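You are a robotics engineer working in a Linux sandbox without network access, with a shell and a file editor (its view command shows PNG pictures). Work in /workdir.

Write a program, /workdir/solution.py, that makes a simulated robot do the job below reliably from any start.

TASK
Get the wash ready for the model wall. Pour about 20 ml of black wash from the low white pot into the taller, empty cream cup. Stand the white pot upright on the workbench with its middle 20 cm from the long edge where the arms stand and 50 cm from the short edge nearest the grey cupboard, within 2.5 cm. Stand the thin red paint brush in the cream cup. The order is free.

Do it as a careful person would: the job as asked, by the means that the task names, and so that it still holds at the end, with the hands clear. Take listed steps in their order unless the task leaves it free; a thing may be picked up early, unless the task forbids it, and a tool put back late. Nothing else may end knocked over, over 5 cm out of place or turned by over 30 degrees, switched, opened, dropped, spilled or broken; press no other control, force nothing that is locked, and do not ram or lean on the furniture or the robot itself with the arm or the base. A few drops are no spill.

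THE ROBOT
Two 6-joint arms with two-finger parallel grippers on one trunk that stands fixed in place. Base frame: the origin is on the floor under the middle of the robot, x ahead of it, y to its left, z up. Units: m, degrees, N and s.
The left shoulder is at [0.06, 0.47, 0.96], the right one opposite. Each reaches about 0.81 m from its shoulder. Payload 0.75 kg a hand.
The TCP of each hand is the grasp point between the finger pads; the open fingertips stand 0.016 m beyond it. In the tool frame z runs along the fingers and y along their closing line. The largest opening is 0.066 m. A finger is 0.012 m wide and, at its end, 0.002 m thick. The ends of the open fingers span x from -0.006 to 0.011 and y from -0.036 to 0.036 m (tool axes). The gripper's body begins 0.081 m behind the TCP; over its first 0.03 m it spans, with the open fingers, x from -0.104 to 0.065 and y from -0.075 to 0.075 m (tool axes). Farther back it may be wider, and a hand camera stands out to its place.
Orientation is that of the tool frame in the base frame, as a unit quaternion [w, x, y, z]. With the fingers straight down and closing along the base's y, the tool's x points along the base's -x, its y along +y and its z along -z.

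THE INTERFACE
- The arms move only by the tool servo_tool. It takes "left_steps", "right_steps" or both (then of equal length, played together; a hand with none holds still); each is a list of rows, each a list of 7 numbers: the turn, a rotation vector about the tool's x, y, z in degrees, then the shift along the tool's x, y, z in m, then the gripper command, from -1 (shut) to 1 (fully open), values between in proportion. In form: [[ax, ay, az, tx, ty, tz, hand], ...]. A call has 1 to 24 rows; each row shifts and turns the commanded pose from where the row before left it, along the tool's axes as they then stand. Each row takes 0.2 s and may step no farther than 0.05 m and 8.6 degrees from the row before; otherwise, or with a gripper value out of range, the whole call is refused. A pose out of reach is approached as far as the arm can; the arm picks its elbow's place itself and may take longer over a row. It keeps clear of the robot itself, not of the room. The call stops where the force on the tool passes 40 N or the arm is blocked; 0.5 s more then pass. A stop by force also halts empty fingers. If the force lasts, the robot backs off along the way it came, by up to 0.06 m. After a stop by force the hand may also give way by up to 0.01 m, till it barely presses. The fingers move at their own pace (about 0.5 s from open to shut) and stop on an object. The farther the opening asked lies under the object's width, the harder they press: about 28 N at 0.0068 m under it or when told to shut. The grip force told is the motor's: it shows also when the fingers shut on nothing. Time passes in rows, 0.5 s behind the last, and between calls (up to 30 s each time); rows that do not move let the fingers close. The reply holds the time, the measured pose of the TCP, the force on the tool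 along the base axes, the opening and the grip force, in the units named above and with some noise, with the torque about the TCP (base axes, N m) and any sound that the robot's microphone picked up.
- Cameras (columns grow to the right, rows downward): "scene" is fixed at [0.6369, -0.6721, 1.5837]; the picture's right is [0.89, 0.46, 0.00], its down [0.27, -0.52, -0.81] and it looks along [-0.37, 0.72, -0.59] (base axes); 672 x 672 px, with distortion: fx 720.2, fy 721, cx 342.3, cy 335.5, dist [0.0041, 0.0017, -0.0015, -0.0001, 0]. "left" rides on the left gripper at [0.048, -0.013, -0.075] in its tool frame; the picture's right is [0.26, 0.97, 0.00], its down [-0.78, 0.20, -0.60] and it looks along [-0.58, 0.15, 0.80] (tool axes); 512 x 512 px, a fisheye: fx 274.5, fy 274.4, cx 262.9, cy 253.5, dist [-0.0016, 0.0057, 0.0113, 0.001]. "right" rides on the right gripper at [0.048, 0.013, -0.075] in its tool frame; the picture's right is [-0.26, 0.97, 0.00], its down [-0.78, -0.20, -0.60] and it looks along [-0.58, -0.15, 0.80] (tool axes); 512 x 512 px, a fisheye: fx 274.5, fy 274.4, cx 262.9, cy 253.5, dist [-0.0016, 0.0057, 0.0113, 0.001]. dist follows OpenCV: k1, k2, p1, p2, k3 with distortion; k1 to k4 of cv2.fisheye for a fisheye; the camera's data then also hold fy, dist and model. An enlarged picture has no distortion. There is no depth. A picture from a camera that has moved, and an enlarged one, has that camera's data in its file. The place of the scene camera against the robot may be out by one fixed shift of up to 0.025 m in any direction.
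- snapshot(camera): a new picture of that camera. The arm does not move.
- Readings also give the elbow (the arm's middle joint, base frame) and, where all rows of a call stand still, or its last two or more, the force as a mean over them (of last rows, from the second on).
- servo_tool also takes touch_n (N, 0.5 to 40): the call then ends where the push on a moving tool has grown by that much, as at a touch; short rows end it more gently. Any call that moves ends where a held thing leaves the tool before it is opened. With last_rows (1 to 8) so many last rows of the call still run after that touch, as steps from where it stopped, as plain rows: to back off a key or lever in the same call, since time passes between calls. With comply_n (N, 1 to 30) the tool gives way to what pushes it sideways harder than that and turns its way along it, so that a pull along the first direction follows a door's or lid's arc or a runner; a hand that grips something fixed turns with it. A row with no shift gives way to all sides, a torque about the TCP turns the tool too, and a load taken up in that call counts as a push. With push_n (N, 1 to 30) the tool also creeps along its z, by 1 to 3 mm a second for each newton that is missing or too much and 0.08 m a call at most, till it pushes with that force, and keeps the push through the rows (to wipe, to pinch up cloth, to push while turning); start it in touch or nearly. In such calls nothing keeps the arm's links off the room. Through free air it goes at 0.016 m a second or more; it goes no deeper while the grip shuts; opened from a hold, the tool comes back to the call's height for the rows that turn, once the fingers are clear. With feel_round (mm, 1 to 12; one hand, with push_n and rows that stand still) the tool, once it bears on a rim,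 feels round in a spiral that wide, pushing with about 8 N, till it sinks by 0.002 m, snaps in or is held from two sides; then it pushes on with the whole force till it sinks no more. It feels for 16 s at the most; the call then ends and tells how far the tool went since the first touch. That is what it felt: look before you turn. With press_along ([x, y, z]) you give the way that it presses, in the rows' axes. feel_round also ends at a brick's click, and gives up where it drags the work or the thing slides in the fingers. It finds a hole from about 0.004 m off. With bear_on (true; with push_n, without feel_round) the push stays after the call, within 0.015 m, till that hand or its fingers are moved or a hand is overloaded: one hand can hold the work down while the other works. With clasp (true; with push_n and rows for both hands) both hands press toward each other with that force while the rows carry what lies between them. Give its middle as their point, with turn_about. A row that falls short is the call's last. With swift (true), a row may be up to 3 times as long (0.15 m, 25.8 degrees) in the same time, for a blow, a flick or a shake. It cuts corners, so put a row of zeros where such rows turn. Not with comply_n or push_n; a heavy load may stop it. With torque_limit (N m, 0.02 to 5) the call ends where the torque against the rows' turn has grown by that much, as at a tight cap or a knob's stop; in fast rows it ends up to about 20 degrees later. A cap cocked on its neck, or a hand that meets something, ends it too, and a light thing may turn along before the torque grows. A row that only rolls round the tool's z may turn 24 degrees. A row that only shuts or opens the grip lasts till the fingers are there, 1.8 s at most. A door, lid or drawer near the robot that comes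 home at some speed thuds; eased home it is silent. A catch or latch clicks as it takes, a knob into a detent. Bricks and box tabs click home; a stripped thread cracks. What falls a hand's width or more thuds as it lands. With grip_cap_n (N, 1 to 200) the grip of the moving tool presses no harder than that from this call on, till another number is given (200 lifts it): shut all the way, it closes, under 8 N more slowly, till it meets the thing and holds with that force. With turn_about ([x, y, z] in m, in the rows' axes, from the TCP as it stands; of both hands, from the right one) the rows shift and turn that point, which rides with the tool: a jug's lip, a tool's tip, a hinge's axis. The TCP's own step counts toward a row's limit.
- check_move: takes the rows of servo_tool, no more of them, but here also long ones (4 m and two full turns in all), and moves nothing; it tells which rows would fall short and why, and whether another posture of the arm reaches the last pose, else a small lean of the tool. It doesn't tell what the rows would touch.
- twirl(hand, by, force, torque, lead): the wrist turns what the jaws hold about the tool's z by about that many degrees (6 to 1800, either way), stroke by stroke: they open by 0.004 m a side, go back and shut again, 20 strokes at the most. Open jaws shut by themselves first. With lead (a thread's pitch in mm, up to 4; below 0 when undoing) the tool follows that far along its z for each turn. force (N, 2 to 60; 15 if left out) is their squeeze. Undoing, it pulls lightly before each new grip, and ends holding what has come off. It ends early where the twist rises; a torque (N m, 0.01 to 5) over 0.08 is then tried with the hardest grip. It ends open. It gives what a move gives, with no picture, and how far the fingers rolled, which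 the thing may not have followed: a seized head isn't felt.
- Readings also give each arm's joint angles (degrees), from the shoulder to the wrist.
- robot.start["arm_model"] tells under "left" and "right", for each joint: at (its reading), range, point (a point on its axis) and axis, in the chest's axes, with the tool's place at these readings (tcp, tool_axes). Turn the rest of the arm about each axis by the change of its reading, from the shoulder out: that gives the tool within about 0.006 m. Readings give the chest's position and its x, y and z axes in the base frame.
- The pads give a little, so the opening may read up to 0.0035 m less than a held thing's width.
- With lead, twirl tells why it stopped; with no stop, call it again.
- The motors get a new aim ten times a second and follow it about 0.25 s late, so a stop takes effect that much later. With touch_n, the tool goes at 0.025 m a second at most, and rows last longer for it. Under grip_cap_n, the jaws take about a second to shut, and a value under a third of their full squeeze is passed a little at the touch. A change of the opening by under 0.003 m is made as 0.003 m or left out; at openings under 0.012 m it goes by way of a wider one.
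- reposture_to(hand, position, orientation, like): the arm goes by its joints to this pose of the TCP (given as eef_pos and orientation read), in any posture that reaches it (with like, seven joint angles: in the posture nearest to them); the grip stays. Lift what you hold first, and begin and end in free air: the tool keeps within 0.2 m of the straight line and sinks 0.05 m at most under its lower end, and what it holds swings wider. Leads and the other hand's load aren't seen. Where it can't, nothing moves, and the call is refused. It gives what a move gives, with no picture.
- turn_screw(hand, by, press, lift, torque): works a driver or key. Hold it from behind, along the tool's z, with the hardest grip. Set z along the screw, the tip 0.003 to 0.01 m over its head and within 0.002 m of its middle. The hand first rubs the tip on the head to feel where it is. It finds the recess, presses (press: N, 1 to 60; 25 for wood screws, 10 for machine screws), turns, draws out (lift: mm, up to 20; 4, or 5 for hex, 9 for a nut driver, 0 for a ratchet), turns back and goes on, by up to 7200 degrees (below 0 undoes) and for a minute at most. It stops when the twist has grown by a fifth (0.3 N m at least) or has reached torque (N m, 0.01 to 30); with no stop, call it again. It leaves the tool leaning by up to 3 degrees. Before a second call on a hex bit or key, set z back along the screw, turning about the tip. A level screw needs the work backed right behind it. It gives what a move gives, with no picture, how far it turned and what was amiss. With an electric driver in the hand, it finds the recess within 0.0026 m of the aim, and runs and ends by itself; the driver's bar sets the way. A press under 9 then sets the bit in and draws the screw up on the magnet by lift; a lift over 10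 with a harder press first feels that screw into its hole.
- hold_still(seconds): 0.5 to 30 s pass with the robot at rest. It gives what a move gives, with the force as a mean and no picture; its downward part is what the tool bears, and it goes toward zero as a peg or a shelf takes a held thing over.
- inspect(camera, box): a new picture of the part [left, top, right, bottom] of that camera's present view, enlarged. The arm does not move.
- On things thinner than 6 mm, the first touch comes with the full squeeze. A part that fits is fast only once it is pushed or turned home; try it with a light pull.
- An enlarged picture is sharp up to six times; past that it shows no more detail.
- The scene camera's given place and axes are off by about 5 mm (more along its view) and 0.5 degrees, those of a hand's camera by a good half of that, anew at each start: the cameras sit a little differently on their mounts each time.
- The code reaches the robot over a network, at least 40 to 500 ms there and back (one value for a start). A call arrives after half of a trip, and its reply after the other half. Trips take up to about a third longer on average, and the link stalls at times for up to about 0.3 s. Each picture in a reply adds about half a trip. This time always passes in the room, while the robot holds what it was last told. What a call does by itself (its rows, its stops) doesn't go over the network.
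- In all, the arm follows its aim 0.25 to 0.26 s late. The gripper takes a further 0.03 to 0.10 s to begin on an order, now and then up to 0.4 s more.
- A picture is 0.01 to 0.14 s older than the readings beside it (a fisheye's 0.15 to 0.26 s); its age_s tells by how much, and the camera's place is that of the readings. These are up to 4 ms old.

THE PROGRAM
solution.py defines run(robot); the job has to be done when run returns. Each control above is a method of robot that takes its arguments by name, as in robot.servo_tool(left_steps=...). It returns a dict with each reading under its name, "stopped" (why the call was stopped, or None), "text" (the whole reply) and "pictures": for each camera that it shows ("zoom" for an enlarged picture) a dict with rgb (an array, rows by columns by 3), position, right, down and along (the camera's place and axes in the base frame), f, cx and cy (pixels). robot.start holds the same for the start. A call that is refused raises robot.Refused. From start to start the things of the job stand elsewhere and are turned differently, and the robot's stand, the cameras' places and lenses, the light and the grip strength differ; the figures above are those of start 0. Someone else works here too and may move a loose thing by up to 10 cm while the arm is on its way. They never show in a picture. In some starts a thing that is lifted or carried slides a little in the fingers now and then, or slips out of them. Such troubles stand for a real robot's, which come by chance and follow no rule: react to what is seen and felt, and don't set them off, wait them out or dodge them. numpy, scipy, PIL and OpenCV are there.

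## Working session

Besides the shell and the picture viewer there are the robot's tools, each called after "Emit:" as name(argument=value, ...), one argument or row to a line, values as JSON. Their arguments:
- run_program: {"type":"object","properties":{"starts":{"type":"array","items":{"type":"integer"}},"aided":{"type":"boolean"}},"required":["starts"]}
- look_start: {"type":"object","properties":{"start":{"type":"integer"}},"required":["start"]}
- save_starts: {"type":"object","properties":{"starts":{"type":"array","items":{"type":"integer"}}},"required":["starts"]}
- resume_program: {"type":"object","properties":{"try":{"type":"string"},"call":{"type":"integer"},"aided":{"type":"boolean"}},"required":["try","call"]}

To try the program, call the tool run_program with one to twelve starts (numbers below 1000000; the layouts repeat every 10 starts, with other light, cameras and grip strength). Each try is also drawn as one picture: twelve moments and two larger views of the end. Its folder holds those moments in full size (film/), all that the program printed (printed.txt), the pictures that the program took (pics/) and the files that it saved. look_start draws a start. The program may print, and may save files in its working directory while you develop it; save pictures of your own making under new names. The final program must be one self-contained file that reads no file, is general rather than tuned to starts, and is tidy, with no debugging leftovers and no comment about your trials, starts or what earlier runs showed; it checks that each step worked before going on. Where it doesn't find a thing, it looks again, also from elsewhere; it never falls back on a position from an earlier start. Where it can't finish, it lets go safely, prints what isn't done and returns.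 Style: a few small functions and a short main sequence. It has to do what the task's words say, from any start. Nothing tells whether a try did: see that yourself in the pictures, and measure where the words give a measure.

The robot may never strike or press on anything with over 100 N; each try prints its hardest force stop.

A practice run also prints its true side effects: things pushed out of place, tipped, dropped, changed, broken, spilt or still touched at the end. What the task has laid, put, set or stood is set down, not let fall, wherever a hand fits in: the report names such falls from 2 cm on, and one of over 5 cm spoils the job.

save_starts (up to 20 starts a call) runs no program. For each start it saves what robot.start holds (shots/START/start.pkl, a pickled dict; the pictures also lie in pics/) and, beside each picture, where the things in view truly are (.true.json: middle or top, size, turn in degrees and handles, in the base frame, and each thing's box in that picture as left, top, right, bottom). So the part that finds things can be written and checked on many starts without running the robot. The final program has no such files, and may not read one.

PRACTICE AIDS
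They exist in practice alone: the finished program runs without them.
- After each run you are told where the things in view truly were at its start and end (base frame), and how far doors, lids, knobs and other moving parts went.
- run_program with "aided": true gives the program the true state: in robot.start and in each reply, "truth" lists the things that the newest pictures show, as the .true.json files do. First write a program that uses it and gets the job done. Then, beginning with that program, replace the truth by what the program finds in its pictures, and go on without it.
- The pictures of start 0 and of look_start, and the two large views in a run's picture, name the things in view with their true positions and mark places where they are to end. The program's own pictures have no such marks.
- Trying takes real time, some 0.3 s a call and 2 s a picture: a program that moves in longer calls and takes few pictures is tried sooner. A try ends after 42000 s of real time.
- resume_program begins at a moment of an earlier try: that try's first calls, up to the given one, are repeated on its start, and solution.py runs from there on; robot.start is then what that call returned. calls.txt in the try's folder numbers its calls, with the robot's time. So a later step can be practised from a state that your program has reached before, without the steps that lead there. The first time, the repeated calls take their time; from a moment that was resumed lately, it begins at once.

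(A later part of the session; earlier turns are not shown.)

```bash
cd /workdir && ls && ls dev src && wc -l src/* && cat src/a_core.py
```

```text
dev
pics
runs
shots
solution.py
src
start0
dev:
ba.py
base.py
build.sh
cam.py
ed.py
errm.py
exp.py
exp.tpl
exp3.py
expA.py
expB.py
exp_survey.py
fric.py
held.pkl
kin.py
m0.png
m1.png
m2.png
mo.py
mont.py
off.py
pn.sh
resume.py
shape.py
src_v1
state.py
t1.py
t10.py
t11.py
t12.py
t13.py
t14.py
t15.py
t16.py
t17.py
t18.py
t19.py
t2.py
t20.py
t21.py
t22.py
t23.py
t24.py
t25.py
t26.py
t27.py
t28.py
t29.py
t3.py
t30.py
t3b.py
t4.py
t5.py
t6.py
t7.py
t8.py
t9.py
tr.py
trace.py
v.png
var.sh
zooms.pkl

src:
a_core.py
b_see.py
c_job.py
  389 src/a_core.py
  195 src/b_see.py
  400 src/c_job.py
  984 total
"""Pour 20 ml of wash into the cream cup, stand the white pot on its spot, stand the red brush in the cup."""
import time
from collections import namedtuple
from contextlib import suppress
from itertools import chain, product

import cv2
import numpy as np
from scipy.linalg import block_diag
from scipy.ndimage import gaussian_filter1d
from scipy.optimize import brentq, least_squares
from scipy.signal import fftconvolve
from scipy.spatial import cKDTree
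from scipy.spatial.transform import Rotation

BENCH_Z = 0.86
UP = np.array([0.0, 0.0, 1.0])


class Trouble(Exception):
    """A step did not work."""


# ---------------------------------------------------------------- geometry

def unit(v):
    return v / np.linalg.norm(v, axis=-1, keepdims=True)


def turn(vector):
    return cv2.Rodrigues(np.array(vector, float))[0]


def pose(position, rotation=np.eye(3)):
    return np.block([[rotation, np.reshape(position, (3, 1))], [np.zeros(3), 1.0]])


def gap(start, end):
    """Shift and turn, in base axes, that lead from one pose to another."""
    return np.r_[end[:3, 3] - start[:3, 3], Rotation.from_matrix(end[:3, :3] @ start[:3, :3].T).as_rotvec()]


def nudged(start, step):
    """A pose shifted by step[:3] and turned by step[3:], in base axes."""
    return pose(start[:3, 3] + step[:3], turn(step[3:]) @ start[:3, :3])


def shifted(start, shift):
    return pose(start[:3, 3] + shift, start[:3, :3])


def placed(frame, points):
    return np.asarray(points) @ frame[:3, :3].T + frame[:3, 3]


def leaning(heading, tilt):
    """Axes whose z leans from upright by `tilt` toward `heading` (degrees)."""
    return Rotation.from_euler("ZY", [heading, tilt], degrees=True).as_matrix()


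def pointing(heading, pitch=0.0):
    """Tool axes with the fingers raised from straight down by `pitch` toward `heading`."""
    return leaning(heading, 180.0 - pitch)


def heading_of(vector):
    return np.degrees(np.arctan2(vector[1], vector[0]))


def toward(heading):
    return leaning(heading, 0.0)[:, 0]


def plane_grid(middle, reach, step, z):
    """Points of a level square, rows along x and columns along y."""
    ticks = np.arange(-reach, reach, step)
    return np.stack(np.meshgrid(middle[0] + ticks, middle[1] + ticks, [z], indexing="ij"), -1)[:, :, 0]


# ---------------------------------------------------------------- arms

class Arm:
    """Moves one arm along checked joint paths, allowing for joint friction and for its reading errors."""

    JOINTS = [0, 1, 3, 4, 5, 6]
    # Degrees by which the command has to lead each joint when it runs down, and when it runs up.
    LEAD = np.array([[-0.35, -1.7, -1.1, -0.3, -0.45, -0.3], [0.35, 0.0, 0.45, 0.3, 0.35, 0.3]])
    # Likely sizes of the reading errors: turn and shift by joint, shift of the arm, shift and turn of the camera.
    DOUBT = np.r_[1.0, 1.0, 1.0, 3.0, 3.0, 3.0, 0.5, 0.5, 0.5, 1.3, 1.3, 0.1, [0.003] * 3, [0.0035] * 3, [0.005] * 3]

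    def __init__(self, robot, side):
        self.robot, self.side = robot, side
        model = robot.start["arm_model"][side]
        self.rest, self.limits, points, axes = (
            np.array(model[key], float)[self.JOINTS] for key in ("at", "range", "point", "axis"))
        chest = pose(robot.start["chest position"], np.transpose(robot.start["chest axes"]))
        self.points, self.axes = placed(chest, points), unit(axes) @ chest[:3, :3].T
        self.rest_pose = chest @ pose(model["tcp"], Rotation.from_matrix(np.transpose(model["tool_axes"])).as_matrix())
        self.shoulder = self.points[1]
        self.errors = np.zeros(len(self.DOUBT))
        self.lead, self.running = self.LEAD.copy(), np.zeros(6)
        self.jaws = 1.0
        self.command = self.read(robot.start)

    def read(self, reply):
        self.joints = np.array(reply[self.side + "_joint angles"], float)[self.JOINTS]
        self.width = reply[self.side + "_width"]
        rotation = Rotation.from_quat(np.roll(reply[self.side + "_orientation"], -1))
        return pose(reply[self.side + "_eef_pos"], rotation.as_matrix())

    def chain(self, joints):
        """The tool's pose as the motors tell it, and its change for a degree of each joint."""
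        rotation, origin, points, axes = np.eye(3), np.zeros(3), [], []
        for point, axis, angle in zip(self.points, self.axes, np.radians(joints - self.rest)):
            points.append(rotation @ point + origin)
            axes.append(rotation @ axis)
            rotation = rotation @ turn(axis * angle)
            origin = points[-1] - rotation @ point
        tool = pose(origin, rotation) @ self.rest_pose
        return tool, np.radians(np.c_[np.cross(axes, tool[:3, 3] - points), axes].T)

    def true_chain(self, joints):
        tool, rates = self.chain(joints)
        error = np.r_[rates[:3] @ self.errors[6:12] + self.errors[12:15], rates[3:] @ self.errors[:6]]
        return nudged(tool, error), rates

    @property
    def tool(self):
        return self.true_chain(self.joints)[0]

    def camera_rates(self, position):
        """How each reading error shifts and turns the hand's camera in the present posture."""
        tool, rates = self.chain(self.joints)
        swing = np.cross(rates[3:].T, position - tool[:3, 3]).T
        return np.block([[swing, rates[:3], np.eye(3), tool[:3, :3], np.zeros((3, 3))],
                         [rates[3:], np.zeros((3, 12)), tool[:3, :3]]])

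    def solve(self, goal, joints):
        """Joint angles near the given ones for a pose; None if out of reach or close to a singular posture."""
        low, high = self.limits.T + [[3.0], [-3.0]]
        low[2], low[4] = 13.0, 12.0
        for _ in range(30):
            tool, rates = self.true_chain(joints)
            step = np.linalg.lstsq(rates, gap(tool, goal), rcond=None)[0]
            if np.abs(step).max() < 0.02:
                return joints
            joints = np.clip(joints + step / max(1.0, np.abs(step).max() / 25), low, high)
        return None

    def plan(self, goals, speed=1.0, joints=None):
        """Joint angles, row by row, along straight lines through the goals; None if the arm can't follow."""
        path = [self.joints if joints is None else joints]
        for goal in goals:
            start = self.true_chain(path[-1])[0]
            way = gap(start, goal)
            rows = int(max(np.linalg.norm(way[:3]) / 0.03, np.linalg.norm(way[3:]) / 0.1) / speed) + 1
            for row in range(1, rows + 1):
                path.append(self.solve(nudged(start, way * row / rows), path[-1]))
                if path[-1] is None or np.abs(path[-1] - path[-2]).max() > 30:
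                    return None
        return path[1:]

    def follow(self, path, **options):
        """Run a joint path; False if the robot stopped it."""
        rows, before = [], self.joints
        for joints in path:
            self.running = np.clip(self.running + (joints - before) / 0.1, -1, 1)
            lead = self.lead[0] + (self.lead[1] - self.lead[0]) * (self.running + 1) / 2
            way = gap(self.command, self.chain(joints + lead)[0])
            parts = int(max(np.linalg.norm(way[:3]) / 0.048, np.linalg.norm(way[3:]) / 0.145)) + 1
            for _ in range(parts):
                shift, twist = way.reshape(2, 3) @ self.command[:3, :3] / parts
                rows.append([*np.degrees(twist).tolist(), *shift.tolist(), self.jaws])
                self.command = nudged(self.command, way / parts)
            before = joints
        return all(self.send(rows[first:first + 24], **options) for first in range(0, len(rows), 24))

    def send(self, rows, **options):
        reply = self.robot.servo_tool(**{self.side + "_steps": rows}, **options)
        reached = self.read(reply)
        if reply["stopped"]:  # a stop leaves the commanded pose unknown, so it is set anew
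            self.command, self.running = reached, np.zeros(6)
            with suppress(self.robot.Refused):
                self.read(self.robot.reposture_to(
                    hand=self.side, position=reply[self.side + "_eef_pos"],
                    orientation=reply[self.side + "_orientation"], like=reply[self.side + "_joint angles"]))
        return not reply["stopped"]

    def travel(self, path, exact=False):
        """Run a joint path through free air and see that the arm got there."""
        for tries_left in (3, 2, 1, 0):
            if not self.follow(path):
                # With the elbow nearly straight, the joints' friction alone can read as a force that stops the arm.
                if self.joints[2] > 60 or not tries_left:
                    raise Trouble(f"the {self.side} arm was stopped on its way")
                path = path[np.abs(path - self.joints).max(1).argmin():]
                continue
            miss = gap(self.tool, self.true_chain(path[-1])[0])
            if np.linalg.norm(miss[:3]) > 0.03 or np.linalg.norm(miss[3:]) > 0.12:
                raise Trouble(f"the {self.side} arm fell short of its aim")
            gain = np.array([self.running == -1, self.running == 1]) * (0.8 if len(path) == 1 else 0.3)
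            self.lead = np.clip(self.lead + gain * (path[-1] - self.joints), self.LEAD - 1.5, self.LEAD + 1.5)
            if not exact or (np.linalg.norm(miss[:3]) < 0.002 and np.linalg.norm(miss[3:]) < 0.009):
                break
            path = path[-1:]

    def move(self, *goals, speed=1.0, exact=False):
        path = self.plan(goals, speed)
        if path is None:
            raise Trouble(f"the {self.side} arm can't reach {goals[-1][:3, 3].round(2)}")
        self.travel(path, exact)

    def posture(self, goal):
        """Joint angles for a pose, whatever the present ones are."""
        reach = heading_of(goal[:3, 3] - self.shoulder) * self.axes[0, 2]
        found = (self.solve(goal, np.array([reach, 20, 70, 0, 80, roll], float)) for roll in (0, 120, -120))
        return next((joints for joints in found if joints is not None), None)

    def swing(self, goal):
        """Go by the joints to a pose high over the bench."""
        end = self.posture(goal)
        if end is None:
            raise Trouble(f"the {self.side} arm can't reach {goal[:3, 3].round(2)}")
        rows = int((np.abs(end - self.joints) / [4, 4, 4, 7, 7, 7]).max()) + 2
        self.travel(list(np.linspace(self.joints, end, rows)[1:]))

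    def strain(self, goals):
        """Degrees by which these poses straighten the elbow past its easy range; infinite if out of reach."""
        first = self.posture(goals[0])
        path = first is not None and self.plan(goals, 2.0, first)
        return max(0.0, 48.0 - np.min(path, 0)[2]) if path else np.inf

    def touch_down(self, height):
        """Sink till the tool, or what it holds, meets the bench about `height` below; False if it doesn't."""
        level = shifted(self.tool, -height * UP)
        for _ in range(4):
            # The joints' friction feels like a touch as they start to run, so the first millimetres go unfelt.
            self.move(shifted(level, (self.tool[2, 3] - level[2, 3] - 0.005) * UP), speed=0.08)
            path = self.plan([shifted(level, -0.018 * UP)], 0.06)
            if path is None or self.follow(path, touch_n=4.0):
                return False
            if self.tool[2, 3] < level[2, 3] + 0.005:
                break
        return True

    def rise(self, z):
        """Go straight up to this height, drawing in as far as the arm's reach demands."""
        lift, inward = z - self.tool[2, 3], -toward(heading_of(self.tool[:3, 3] - self.shoulder))
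        if lift > 0.005:
            paths = [self.plan([shifted(self.tool, lift * (UP + slant * inward))], 0.5) for slant in (0, 0.3, 0.6, 1)]
            if not any(paths):
                raise Trouble(f"the {self.side} arm can't rise")
            self.travel(max(filter(None, paths), key=lambda path: min(path[-1][2], 48.0)))

    def set_jaws(self, opening):
        self.jaws = float(np.clip(opening / 0.033 - 1, -1, 1))
        self.send([[0.0] * 6 + [self.jaws]] * 4)


# ---------------------------------------------------------------- cameras

class View:
    """A picture with its camera; `rates` tells how the reading errors displace that camera."""

    def __init__(self, data, camera, rates, errors):
        self.rgb, self.camera, self.rates = data["rgb"], camera, rates
        self.focal, self.centre = np.array([data["f"], data.get("fy", data["f"])]), np.array([data["cx"], data["cy"]])
        self.dist, self.fisheye = data.get("dist", np.zeros(5)), data.get("model") == "fisheye"
        self.told = pose(data["position"], np.transpose([data["right"], data["down"], data["along"]]))
        self.correct(rates @ errors)

    def correct(self, error):
        self.error, self.pose = error, nudged(self.told, error)
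        self.position = self.pose[:3, 3]

    def project(self, points):
        x, y, z = np.moveaxis((points - self.position) @ self.pose[:3, :3], -1, 0)
        k = self.dist
        if self.fisheye:
            radius = np.hypot(x, y) + 1e-12
            angle = np.arctan2(radius, z)
            scale = angle * np.polyval([*k[::-1], 1], angle ** 2) / radius
            return np.stack([x * scale, y * scale], -1) * self.focal + self.centre
        x, y = np.clip([x, y] / np.maximum(z, 1e-6), -5, 5)
        r2 = x * x + y * y
        scale = np.polyval([k[4], k[1], k[0], 1], np.minimum(r2, 1.5)) + 2 * k[2] * y + 2 * k[3] * x
        return np.stack([x * scale + k[3] * r2, y * scale + k[2] * r2], -1) * self.focal + self.centre

    def sees(self, points):
        pixels = self.project(points)
        inside = ((pixels > 3) & (pixels < len(self.rgb) - 4)).all(-1)
        return inside & (np.linalg.norm((pixels - self.centre) / self.focal, axis=-1) < (1.1 if self.fisheye else 4))

    def colours(self, points):
        """The picture's colours at a grid of points in the room."""
        pixels = self.project(points).astype(np.float32)
        return cv2.remap(self.rgb, pixels, None, cv2.INTER_CUBIC, borderMode=cv2.BORDER_REPLICATE).astype(np.float32)


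class Eyes:
    """Takes pictures, and learns the errors of arms and cameras by matching the bench top's marks between them."""

    MARK_Z = BENCH_Z + 0.001
    DOUBT = np.r_[Arm.DOUBT, Arm.DOUBT, [0.015] * 3, [0.006] * 3]

    def __init__(self, robot, left, right):
        self.robot, self.arms = robot, {"left": left, "right": right}
        self.errors = np.zeros(len(self.DOUBT))
        self.views, self.marks, self.links = [], [], []

    def view(self, data, camera):
        blocks = [arm.camera_rates(data["position"]) * (side == camera) for side, arm in self.arms.items()]
        return View(data, camera, np.hstack([*blocks, np.eye(6) * (camera == "scene")]), self.errors)

    def look(self, camera):
        time.sleep(0.4)  # pictures are older than the readings, so the arm has to be at rest for a moment
        return self.view(self.robot.snapshot(camera=camera)["pictures"][camera], camera)

    def zoom(self, view, points):
        """An enlarged new picture of these points, from a camera that has not moved since `view`."""
        pixels = view.project(points)
        middle, half = (pixels.max(0) + pixels.min(0)) / 2, np.ptp(pixels, axis=0).max() * 0.6 + 6
        box = np.clip([*(middle - half), *(middle + half)], 0, len(view.rgb) - 1).astype(int).tolist()
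        return self.view(self.robot.inspect(camera=view.camera, box=box)["pictures"]["zoom"], view.camera)

    def learn(self, view):
        self.views.append(view)
        self.marks.append(self.find_marks(view))
        for other in range(len(self.views) - 1):
            self.link(other, len(self.views) - 1)
        self.adjust()
        return view

    def find_marks(self, view):
        """Rays (camera axes) and descriptors of the marks in the picture laid flat on the bench."""
        middle, reach = ((0.55, 0.0), 0.55) if view.camera == "scene" else (view.position + 0.12 * view.pose[:3, 2], 0.3)
        grid = plane_grid(middle, reach, 0.001, self.MARK_Z)
        shade = np.log(view.colours(grid).mean(-1) + 8)
        flat = np.clip(128 + 220 * (shade - cv2.GaussianBlur(shade, (0, 0), 12)), 0, 255).astype(np.uint8)
        spots, descriptors = cv2.SIFT_create(5000).detectAndCompute(flat, view.sees(grid).astype(np.uint8))
        points = grid[0, 0] + 0.001 * np.reshape([(spot.pt[1], spot.pt[0], 0) for spot in spots], (-1, 3))
        return (points - view.position) @ view.pose[:3, :3], descriptors

    def hits(self, index, rays):
        """Where rays meet the bench top, and how that moves with the camera's shift and turn."""
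        view = self.views[index]
        rays = rays @ view.pose[:3, :3].T
        rays = rays * (self.MARK_Z - view.position[2]) / rays[:, 2:]
        slide = np.eye(3)[:2] - (rays[:, :2] / rays[:, 2:])[:, :, None] * UP
        return (view.position + rays)[:, :2], np.concatenate([slide, np.cross(rays[:, None], slide)], -1)

    def link(self, i, j):
        (rays_i, looks_i), (rays_j, looks_j) = self.marks[i], self.marks[j]
        apart = np.linalg.norm(self.views[i].position - self.views[j].position)
        if min(len(rays_i), len(rays_j)) < 20 or not (0.06 < apart < 0.35 or self.views[i].camera == "scene"):
            return
        pairs = np.array([(best.trainIdx, best.queryIdx) for best, other in cv2.BFMatcher().knnMatch(looks_j, looks_i, 2)
                          if best.distance < 0.8 * other.distance], int).reshape(-1, 2)
        rays_i, rays_j = rays_i[pairs[:, 0]], rays_j[pairs[:, 1]]
        at_i, at_j = self.hits(i, rays_i)[0], self.hits(j, rays_j)[0]
        leeway = 0.025 if self.views[i].camera == self.views[j].camera else 0.09
        near = np.flatnonzero(np.linalg.norm(at_i - at_j, axis=1) < leeway)
        if len(near) >= 15:
            near = near[cv2.findHomography(at_i[near], at_j[near], cv2.RANSAC, 0.0015)[1].ravel() > 0]
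        if len(near) >= 15:
            near = near[::len(near) // 50 + 1]
            self.links.append((i, j, rays_i[near], rays_j[near]))

    def adjust(self):
        """Shift and turn all cameras, within their likely errors, till the matched marks coincide."""
        rates = np.vstack([view.rates for view in self.views])
        play = np.kron([0.05 if view.camera == "scene" else 1.0 for view in self.views], [0.0012] * 3 + [0.005] * 3)
        prior = np.linalg.inv(rates * self.DOUBT ** 2 @ rates.T + np.diag(play ** 2))
        for slack in (0.03, 0.01, 0.003, 0.002, 0.002):
            state = np.concatenate([view.error for view in self.views])
            matrix, slope = prior.copy(), prior @ state
            for i, j, rays_i, rays_j in self.links:
                (at_i, rates_i), (at_j, rates_j) = self.hits(i, rays_i), self.hits(j, rays_j)
                miss, both = (at_i - at_j).ravel(), np.concatenate([rates_i, -rates_j], -1).reshape(-1, 12)
                weighted = both.T / (1 + (miss / slack) ** 2) / 0.003 ** 2
                slots = np.r_[6 * i:6 * i + 6, 6 * j:6 * j + 6]
                matrix[np.ix_(slots, slots)] += weighted @ both
                slope[slots] += weighted @ miss
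            state -= np.linalg.solve(matrix, slope)
            for view, error in zip(self.views, state.reshape(-1, 6)):
                view.correct(error)
        self.errors = self.DOUBT ** 2 * (rates.T @ prior @ state)
        self.arms["left"].errors, self.arms["right"].errors = self.errors[:-6].reshape(2, -1)
```

```bash
cd /workdir && cat src/b_see.py
```

```text
# ---------------------------------------------------------------- the bench

def blur(image, sigma, along_rows=0):
    return cv2.GaussianBlur(image, (0, 0), sigma, sigmaY=along_rows)


def shades(view, points):
    return np.log(view.colours(points) + 12)


def bench_edge(views, axis, low, high):
    """Normal and offset of the straight line across a base axis that lies at the same place in most views."""
    grid, ridges = plane_grid((0.55, 0.55), 0.45, 0.0015, BENCH_Z), []
    for view in views:
        smooth = blur(shades(view, grid), *np.roll([4.0, 0.8], axis))
        across, along = np.roll(np.linalg.norm(np.gradient(smooth, axis=(0, 1)), axis=-1), axis, 0)
        crest = (across > np.roll(across, 1, axis)) & (across > np.roll(across, -1, axis))
        ridges.append(grid[crest & (across > 0.025 + 4 * along) & view.sees(grid)])
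    offsets, normals = np.arange(low, high, 0.0015), [toward(90 * axis + yaw) for yaw in np.arange(-6, 6.1, 0.25)]
    votes = np.array([[np.histogram(ridge @ normal, offsets)[0] for ridge in ridges] for normal in normals], float)
    votes = np.sqrt(gaussian_filter1d(votes, 1.0)).sum(1)
    votes -= gaussian_filter1d(votes, 8.0)
    best, place = np.unravel_index(votes.argmax(), votes.shape)
    return normals[best][:2], offsets[place:place + 2].mean()


def find_spot(views):
    """The place for the pot: 20 cm from the edge at the arms, 50 cm from the edge at the cupboard on their left."""
    (ahead, front), (leftward, end) = bench_edge(views, 0, 0.15, 0.5), bench_edge(views, 1, 0.4, 0.95)
    if abs(ahead @ leftward) > 0.04:
        raise Trouble("the bench's edges were not found")
    return np.r_[np.linalg.solve([ahead, leftward], [front + 0.20, end - 0.50]), BENCH_Z]


def find_clutter(views):
    """Points that fill what stands on the bench, up to the height at which the views agree on its texture."""
    floor, heights, agreement = plane_grid((0.56, 0.16), 0.32, 0.002, BENCH_Z), np.arange(0, 0.125, 0.005), []
    for height in heights:
        textures = []
        for view in views:
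            shade = shades(view, floor + height * UP).mean(-1)
            shade = blur(shade, 0.7) - blur(shade, 2.5)
            textures.append(shade / np.sqrt(blur(shade ** 2, 2.5) + 1e-4) * view.sees(floor + height * UP))
        agreement.append(blur(np.sum(textures, 0) ** 2 - np.sum(np.square(textures), 0), 2.5))
    sure = np.max(agreement, 0) > np.maximum(agreement[0], 0) + 12
    tops = heights[cv2.medianBlur((np.argmax(agreement, 0) * sure).astype(np.uint8), 7)]
    return np.vstack([floor[tops >= height][::2] + height * UP for height in heights[4:]])


# ---------------------------------------------------------------- pot and cup

def edge_planes(view, points, reach, lighter):
    """Normals of the planes through the camera that graze the edges seen near the outline of some points.

    With `lighter`, edges count for more where the inside of the outline is the lighter side."""
    rays = points - view.position
    middle = rays.mean(0)
    axes = np.linalg.svd([middle])[2][1:]
    flat = rays @ axes.T * (middle @ middle / (rays @ middle))[:, None]
    hull = cv2.convexHull(flat.astype(np.float32))[:, 0]
    length = np.cumsum(np.linalg.norm(hull - np.roll(hull, 1, 0), axis=1))
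    spots = np.transpose([np.interp(np.arange(90) / 90, length / length[-1], side, period=1) for side in hull.T])
    along = unit(np.roll(spots, -1, 0) - np.roll(spots, 1, 0))
    offsets = np.arange(-reach, reach, 0.0002)
    probes = middle + (spots[:, None] + offsets[:, None] * (along[:, None, ::-1] * [1, -1])) @ axes
    change = np.gradient(blur(view.colours(view.position + probes), 1.5, 0.7), axis=1)
    strength = np.linalg.norm(change, axis=-1) - lighter * change.mean(-1)
    found = probes[np.arange(90), (strength * (1 - 0.5 * (offsets / reach) ** 2)).argmax(1)]
    normals = unit(np.cross(found, along @ axes))
    return (normals * -np.sign(normals @ middle)[:, None])[view.sees(view.position + found)]


class Vessel:
    """A thin-walled pot that widens upward; its frame sits in the middle of its underside."""

    WALL, FLOOR = 0.002, 0.002

    def __init__(self, name, foot, rim, height):
        self.name, self.foot, self.rim, self.height = name, foot, rim, height
        self.shape = np.vstack([self.ring(0.001), self.ring(height)])
        self.mouth = self.ring(height, self.WALL / 2)

    def radius(self, height):
        return self.foot + (self.rim - self.foot) * height / self.height

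    def ring(self, height, inset=0.0):
        angles = np.radians(np.arange(0, 360, 5))
        return (self.radius(height) - inset) * np.c_[np.cos(angles), np.sin(angles), 0 * angles] + height * UP

    def fit(self, views, frame, doubt=(0.01, 0.01, 0.001, 0, 0, 0), reaches=(0.004, 0.003, 0.003)):
        """The frame, within `doubt` of the given one, whose outline fits the views, and the share that fits."""
        outlines = [self.shape, self.mouth] if any(doubt[3:]) else [self.shape]  # the mouth tells the tilt
        step = np.zeros(6)
        for reach in reaches:
            guess = nudged(frame, step * doubt)
            planes = [(view.position, shape, edge_planes(view, placed(guess, shape), reach, shape is self.shape))
                      for view, shape in product(views, outlines)]

            def misses(trial):
                moved = nudged(frame, trial * doubt)
                return np.concatenate([((placed(moved, shape) - eye) @ normals.T).max(0) / 0.001
                                       for eye, shape, normals in planes])

            step = least_squares(lambda trial: np.r_[np.arcsinh(3 * misses(trial)) / 3, trial], step).x
        return nudged(frame, step * doubt), np.sum(np.abs(misses(step)) < 0.7) / (90 * len(planes))

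    def rim_scores(self, view, grid):
        """How well the edges round each point of a grid at the rim's height follow the rim's circle."""
        down, right = np.gradient(blur(shades(view, grid).mean(-1), 1.0))
        doubled = (down + 1j * right) ** 2 / (down ** 2 + right ** 2 + 0.0004) * view.sees(grid)
        spokes = np.arange(-40, 41)[:, None] + 1j * np.arange(-40, 41)
        band = np.exp(-(np.abs(spokes) - 1000 * self.rim + 0.5) ** 2 / 2)
        return fftconvolve(doubled, band / band.sum() * np.exp(-2j * np.angle(spokes)), "same").real

    def find(self, views, middle, reach):
        """The vessel's frame, standing within reach of `middle`, and the share of its outline that is seen there."""
        grid = plane_grid(middle, reach + 0.04, 0.001, BENCH_Z + self.height)
        scores = sum(self.rim_scores(view, grid) for view in views)
        peaks = scores == cv2.dilate(scores, np.ones((25, 25)))
        likely = [np.r_[middle[:2], grid[0, 0, 2]], *grid[peaks][np.argsort(-scores[peaks])[:4]]]
        return max((self.fit(views, pose(rim - self.height * UP)) for rim in likely), key=lambda fit: fit[1])

    def content(self, view, frame):
        """Millilitres in the standing vessel, from the height at which its far wall turns dark."""
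        heights = np.arange(-0.002, 0.036, 0.0001)
        wall = np.array([self.ring(height, self.WALL) for height in heights])
        rays = placed(np.linalg.inv(frame), view.position) - wall[0]
        way_out = wall[0] + rays * (self.height - heights[0]) / rays[:, 2:]
        far = np.sort(np.argsort(np.linalg.norm(way_out[:, :2], axis=1))[:22])
        light = blur(shades(view, placed(frame, wall[:, far])).mean(-1), 0.01, 3.0)
        if np.median(light[-80:]) - np.median(light[:40]) < 0.5:
            return 0.0
        # Drops cling above the level and glints lie below it: the edge is the one with the darkest wall under it.
        under = np.cumsum(light, 0) / np.arange(1, len(light) + 1)[:, None]
        edge = np.gradient(np.maximum(light, under + 0.05), axis=0) * np.exp(5 * (under.min(0) - under))
        return self.volume(np.percentile(heights[40 + edge[40:].argmax(0)], [25, 50, 75]).mean())

    def volume(self, level, tilt=0.0):
        """Millilitres under a surface that meets the lower side of the tilted wall at `level`."""
        heights = np.linspace(self.FLOOR, level, 200)
        radii = self.radius(heights) - self.WALL
        dry = np.clip((radii[-1] - (level - heights) / np.tan(np.radians(tilt + 1e-6))) / radii, -1, 1)
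        return 1e6 * (level - self.FLOOR) * np.mean(radii ** 2 * (np.arccos(dry) - dry * np.sqrt(1 - dry ** 2)))

    def tilt_for(self, kept):
        """The tilt at which the vessel just keeps so many millilitres."""
        return brentq(lambda tilt: self.volume(self.height, tilt) - max(kept, 0.5), 0.0, 89.0)


POT, CUP = Vessel("white pot", 0.0276, 0.0317, 0.045), Vessel("cream cup", 0.0298, 0.034, 0.060)


# ---------------------------------------------------------------- the brush

Brush = namedtuple("Brush", "tip along handle")  # the bristles' tip, the way from there up the handle, the handle's length
BRUSH_HEAD, BRUSH_HANDLE, BRUSH_Z = 0.056, 0.1235, BENCH_Z + 0.007


def is_red(view, points):
    red, green, blue = np.moveaxis(shades(view, points), -1, 0)
    return (red - np.maximum(green, blue) - 0.7 * np.abs(green - blue) > 0.4) & view.sees(points)


def find_brush(view, grid, handle_side=np.zeros(3)):
    """The brush whose thin red handle lies in the plane of a millimetre grid; None if none is seen."""
    red = cv2.morphologyEx(is_red(view, grid).astype(np.uint8), cv2.MORPH_CLOSE, np.ones((5, 5)))
    _, labels, stats, _ = cv2.connectedComponentsWithStats(red)
    for label in np.argsort(-stats[:, 4])[1:8]:
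        points = grid[labels == label]
        for _ in range(3):  # take in the pieces that a finger or a highlight cuts off
            middle = points.mean(0)
            along = np.linalg.eigh((points - middle).T @ (points - middle))[1][:, 2]
            offsets = grid[red > 0] - middle
            in_line = (np.linalg.norm(np.cross(offsets, along), axis=1) < 0.006) & (np.abs(offsets @ along) < 0.078)
            points = grid[red > 0][in_line | (labels[red > 0] == label)]
        places, breadth = (points - middle) @ along, np.linalg.norm(np.cross(points - middle, along), axis=1)
        if len(points) < 450 or not 0.1 < np.ptp(places) < 0.15 or np.percentile(breadth, 95) > 0.007:
            continue
        ends = middle + np.percentile(places, [0.5, 99.5])[:, None] * along
        beyond = shades(view, ends[:, None] + np.outer([-1, 1], np.linspace(0.035, 0.05, 8))[..., None] * along)
        # The handle is thicker toward the bristles, and these are dark.
        taper = np.mean(places ** 3) / places.std() ** 3
        flipped = int(5 * taper + beyond[1].mean() - beyond[0].mean() + 10 * along @ handle_side < 0)
        along = -along if flipped else along
        return Brush(ends[flipped] - BRUSH_HEAD * along, along, np.linalg.norm(ends[1] - ends[0]))
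    return None


def brush_stands(view, cup):
    """Whether the red handle is seen to rise from the cup's floor over its rim."""
    ways = np.array([leaning(*angles)[:, 2] for angles in product(range(0, 360, 2), range(20, 52, 2))])
    rests = cup + CUP.height * UP + (CUP.rim - 0.007) * unit(ways * [1, 1, 0])
    return is_red(view, rests[:, None] + np.linspace(0.0, 0.08, 40)[:, None] * ways[:, None]).mean(1).max() > 0.75
```

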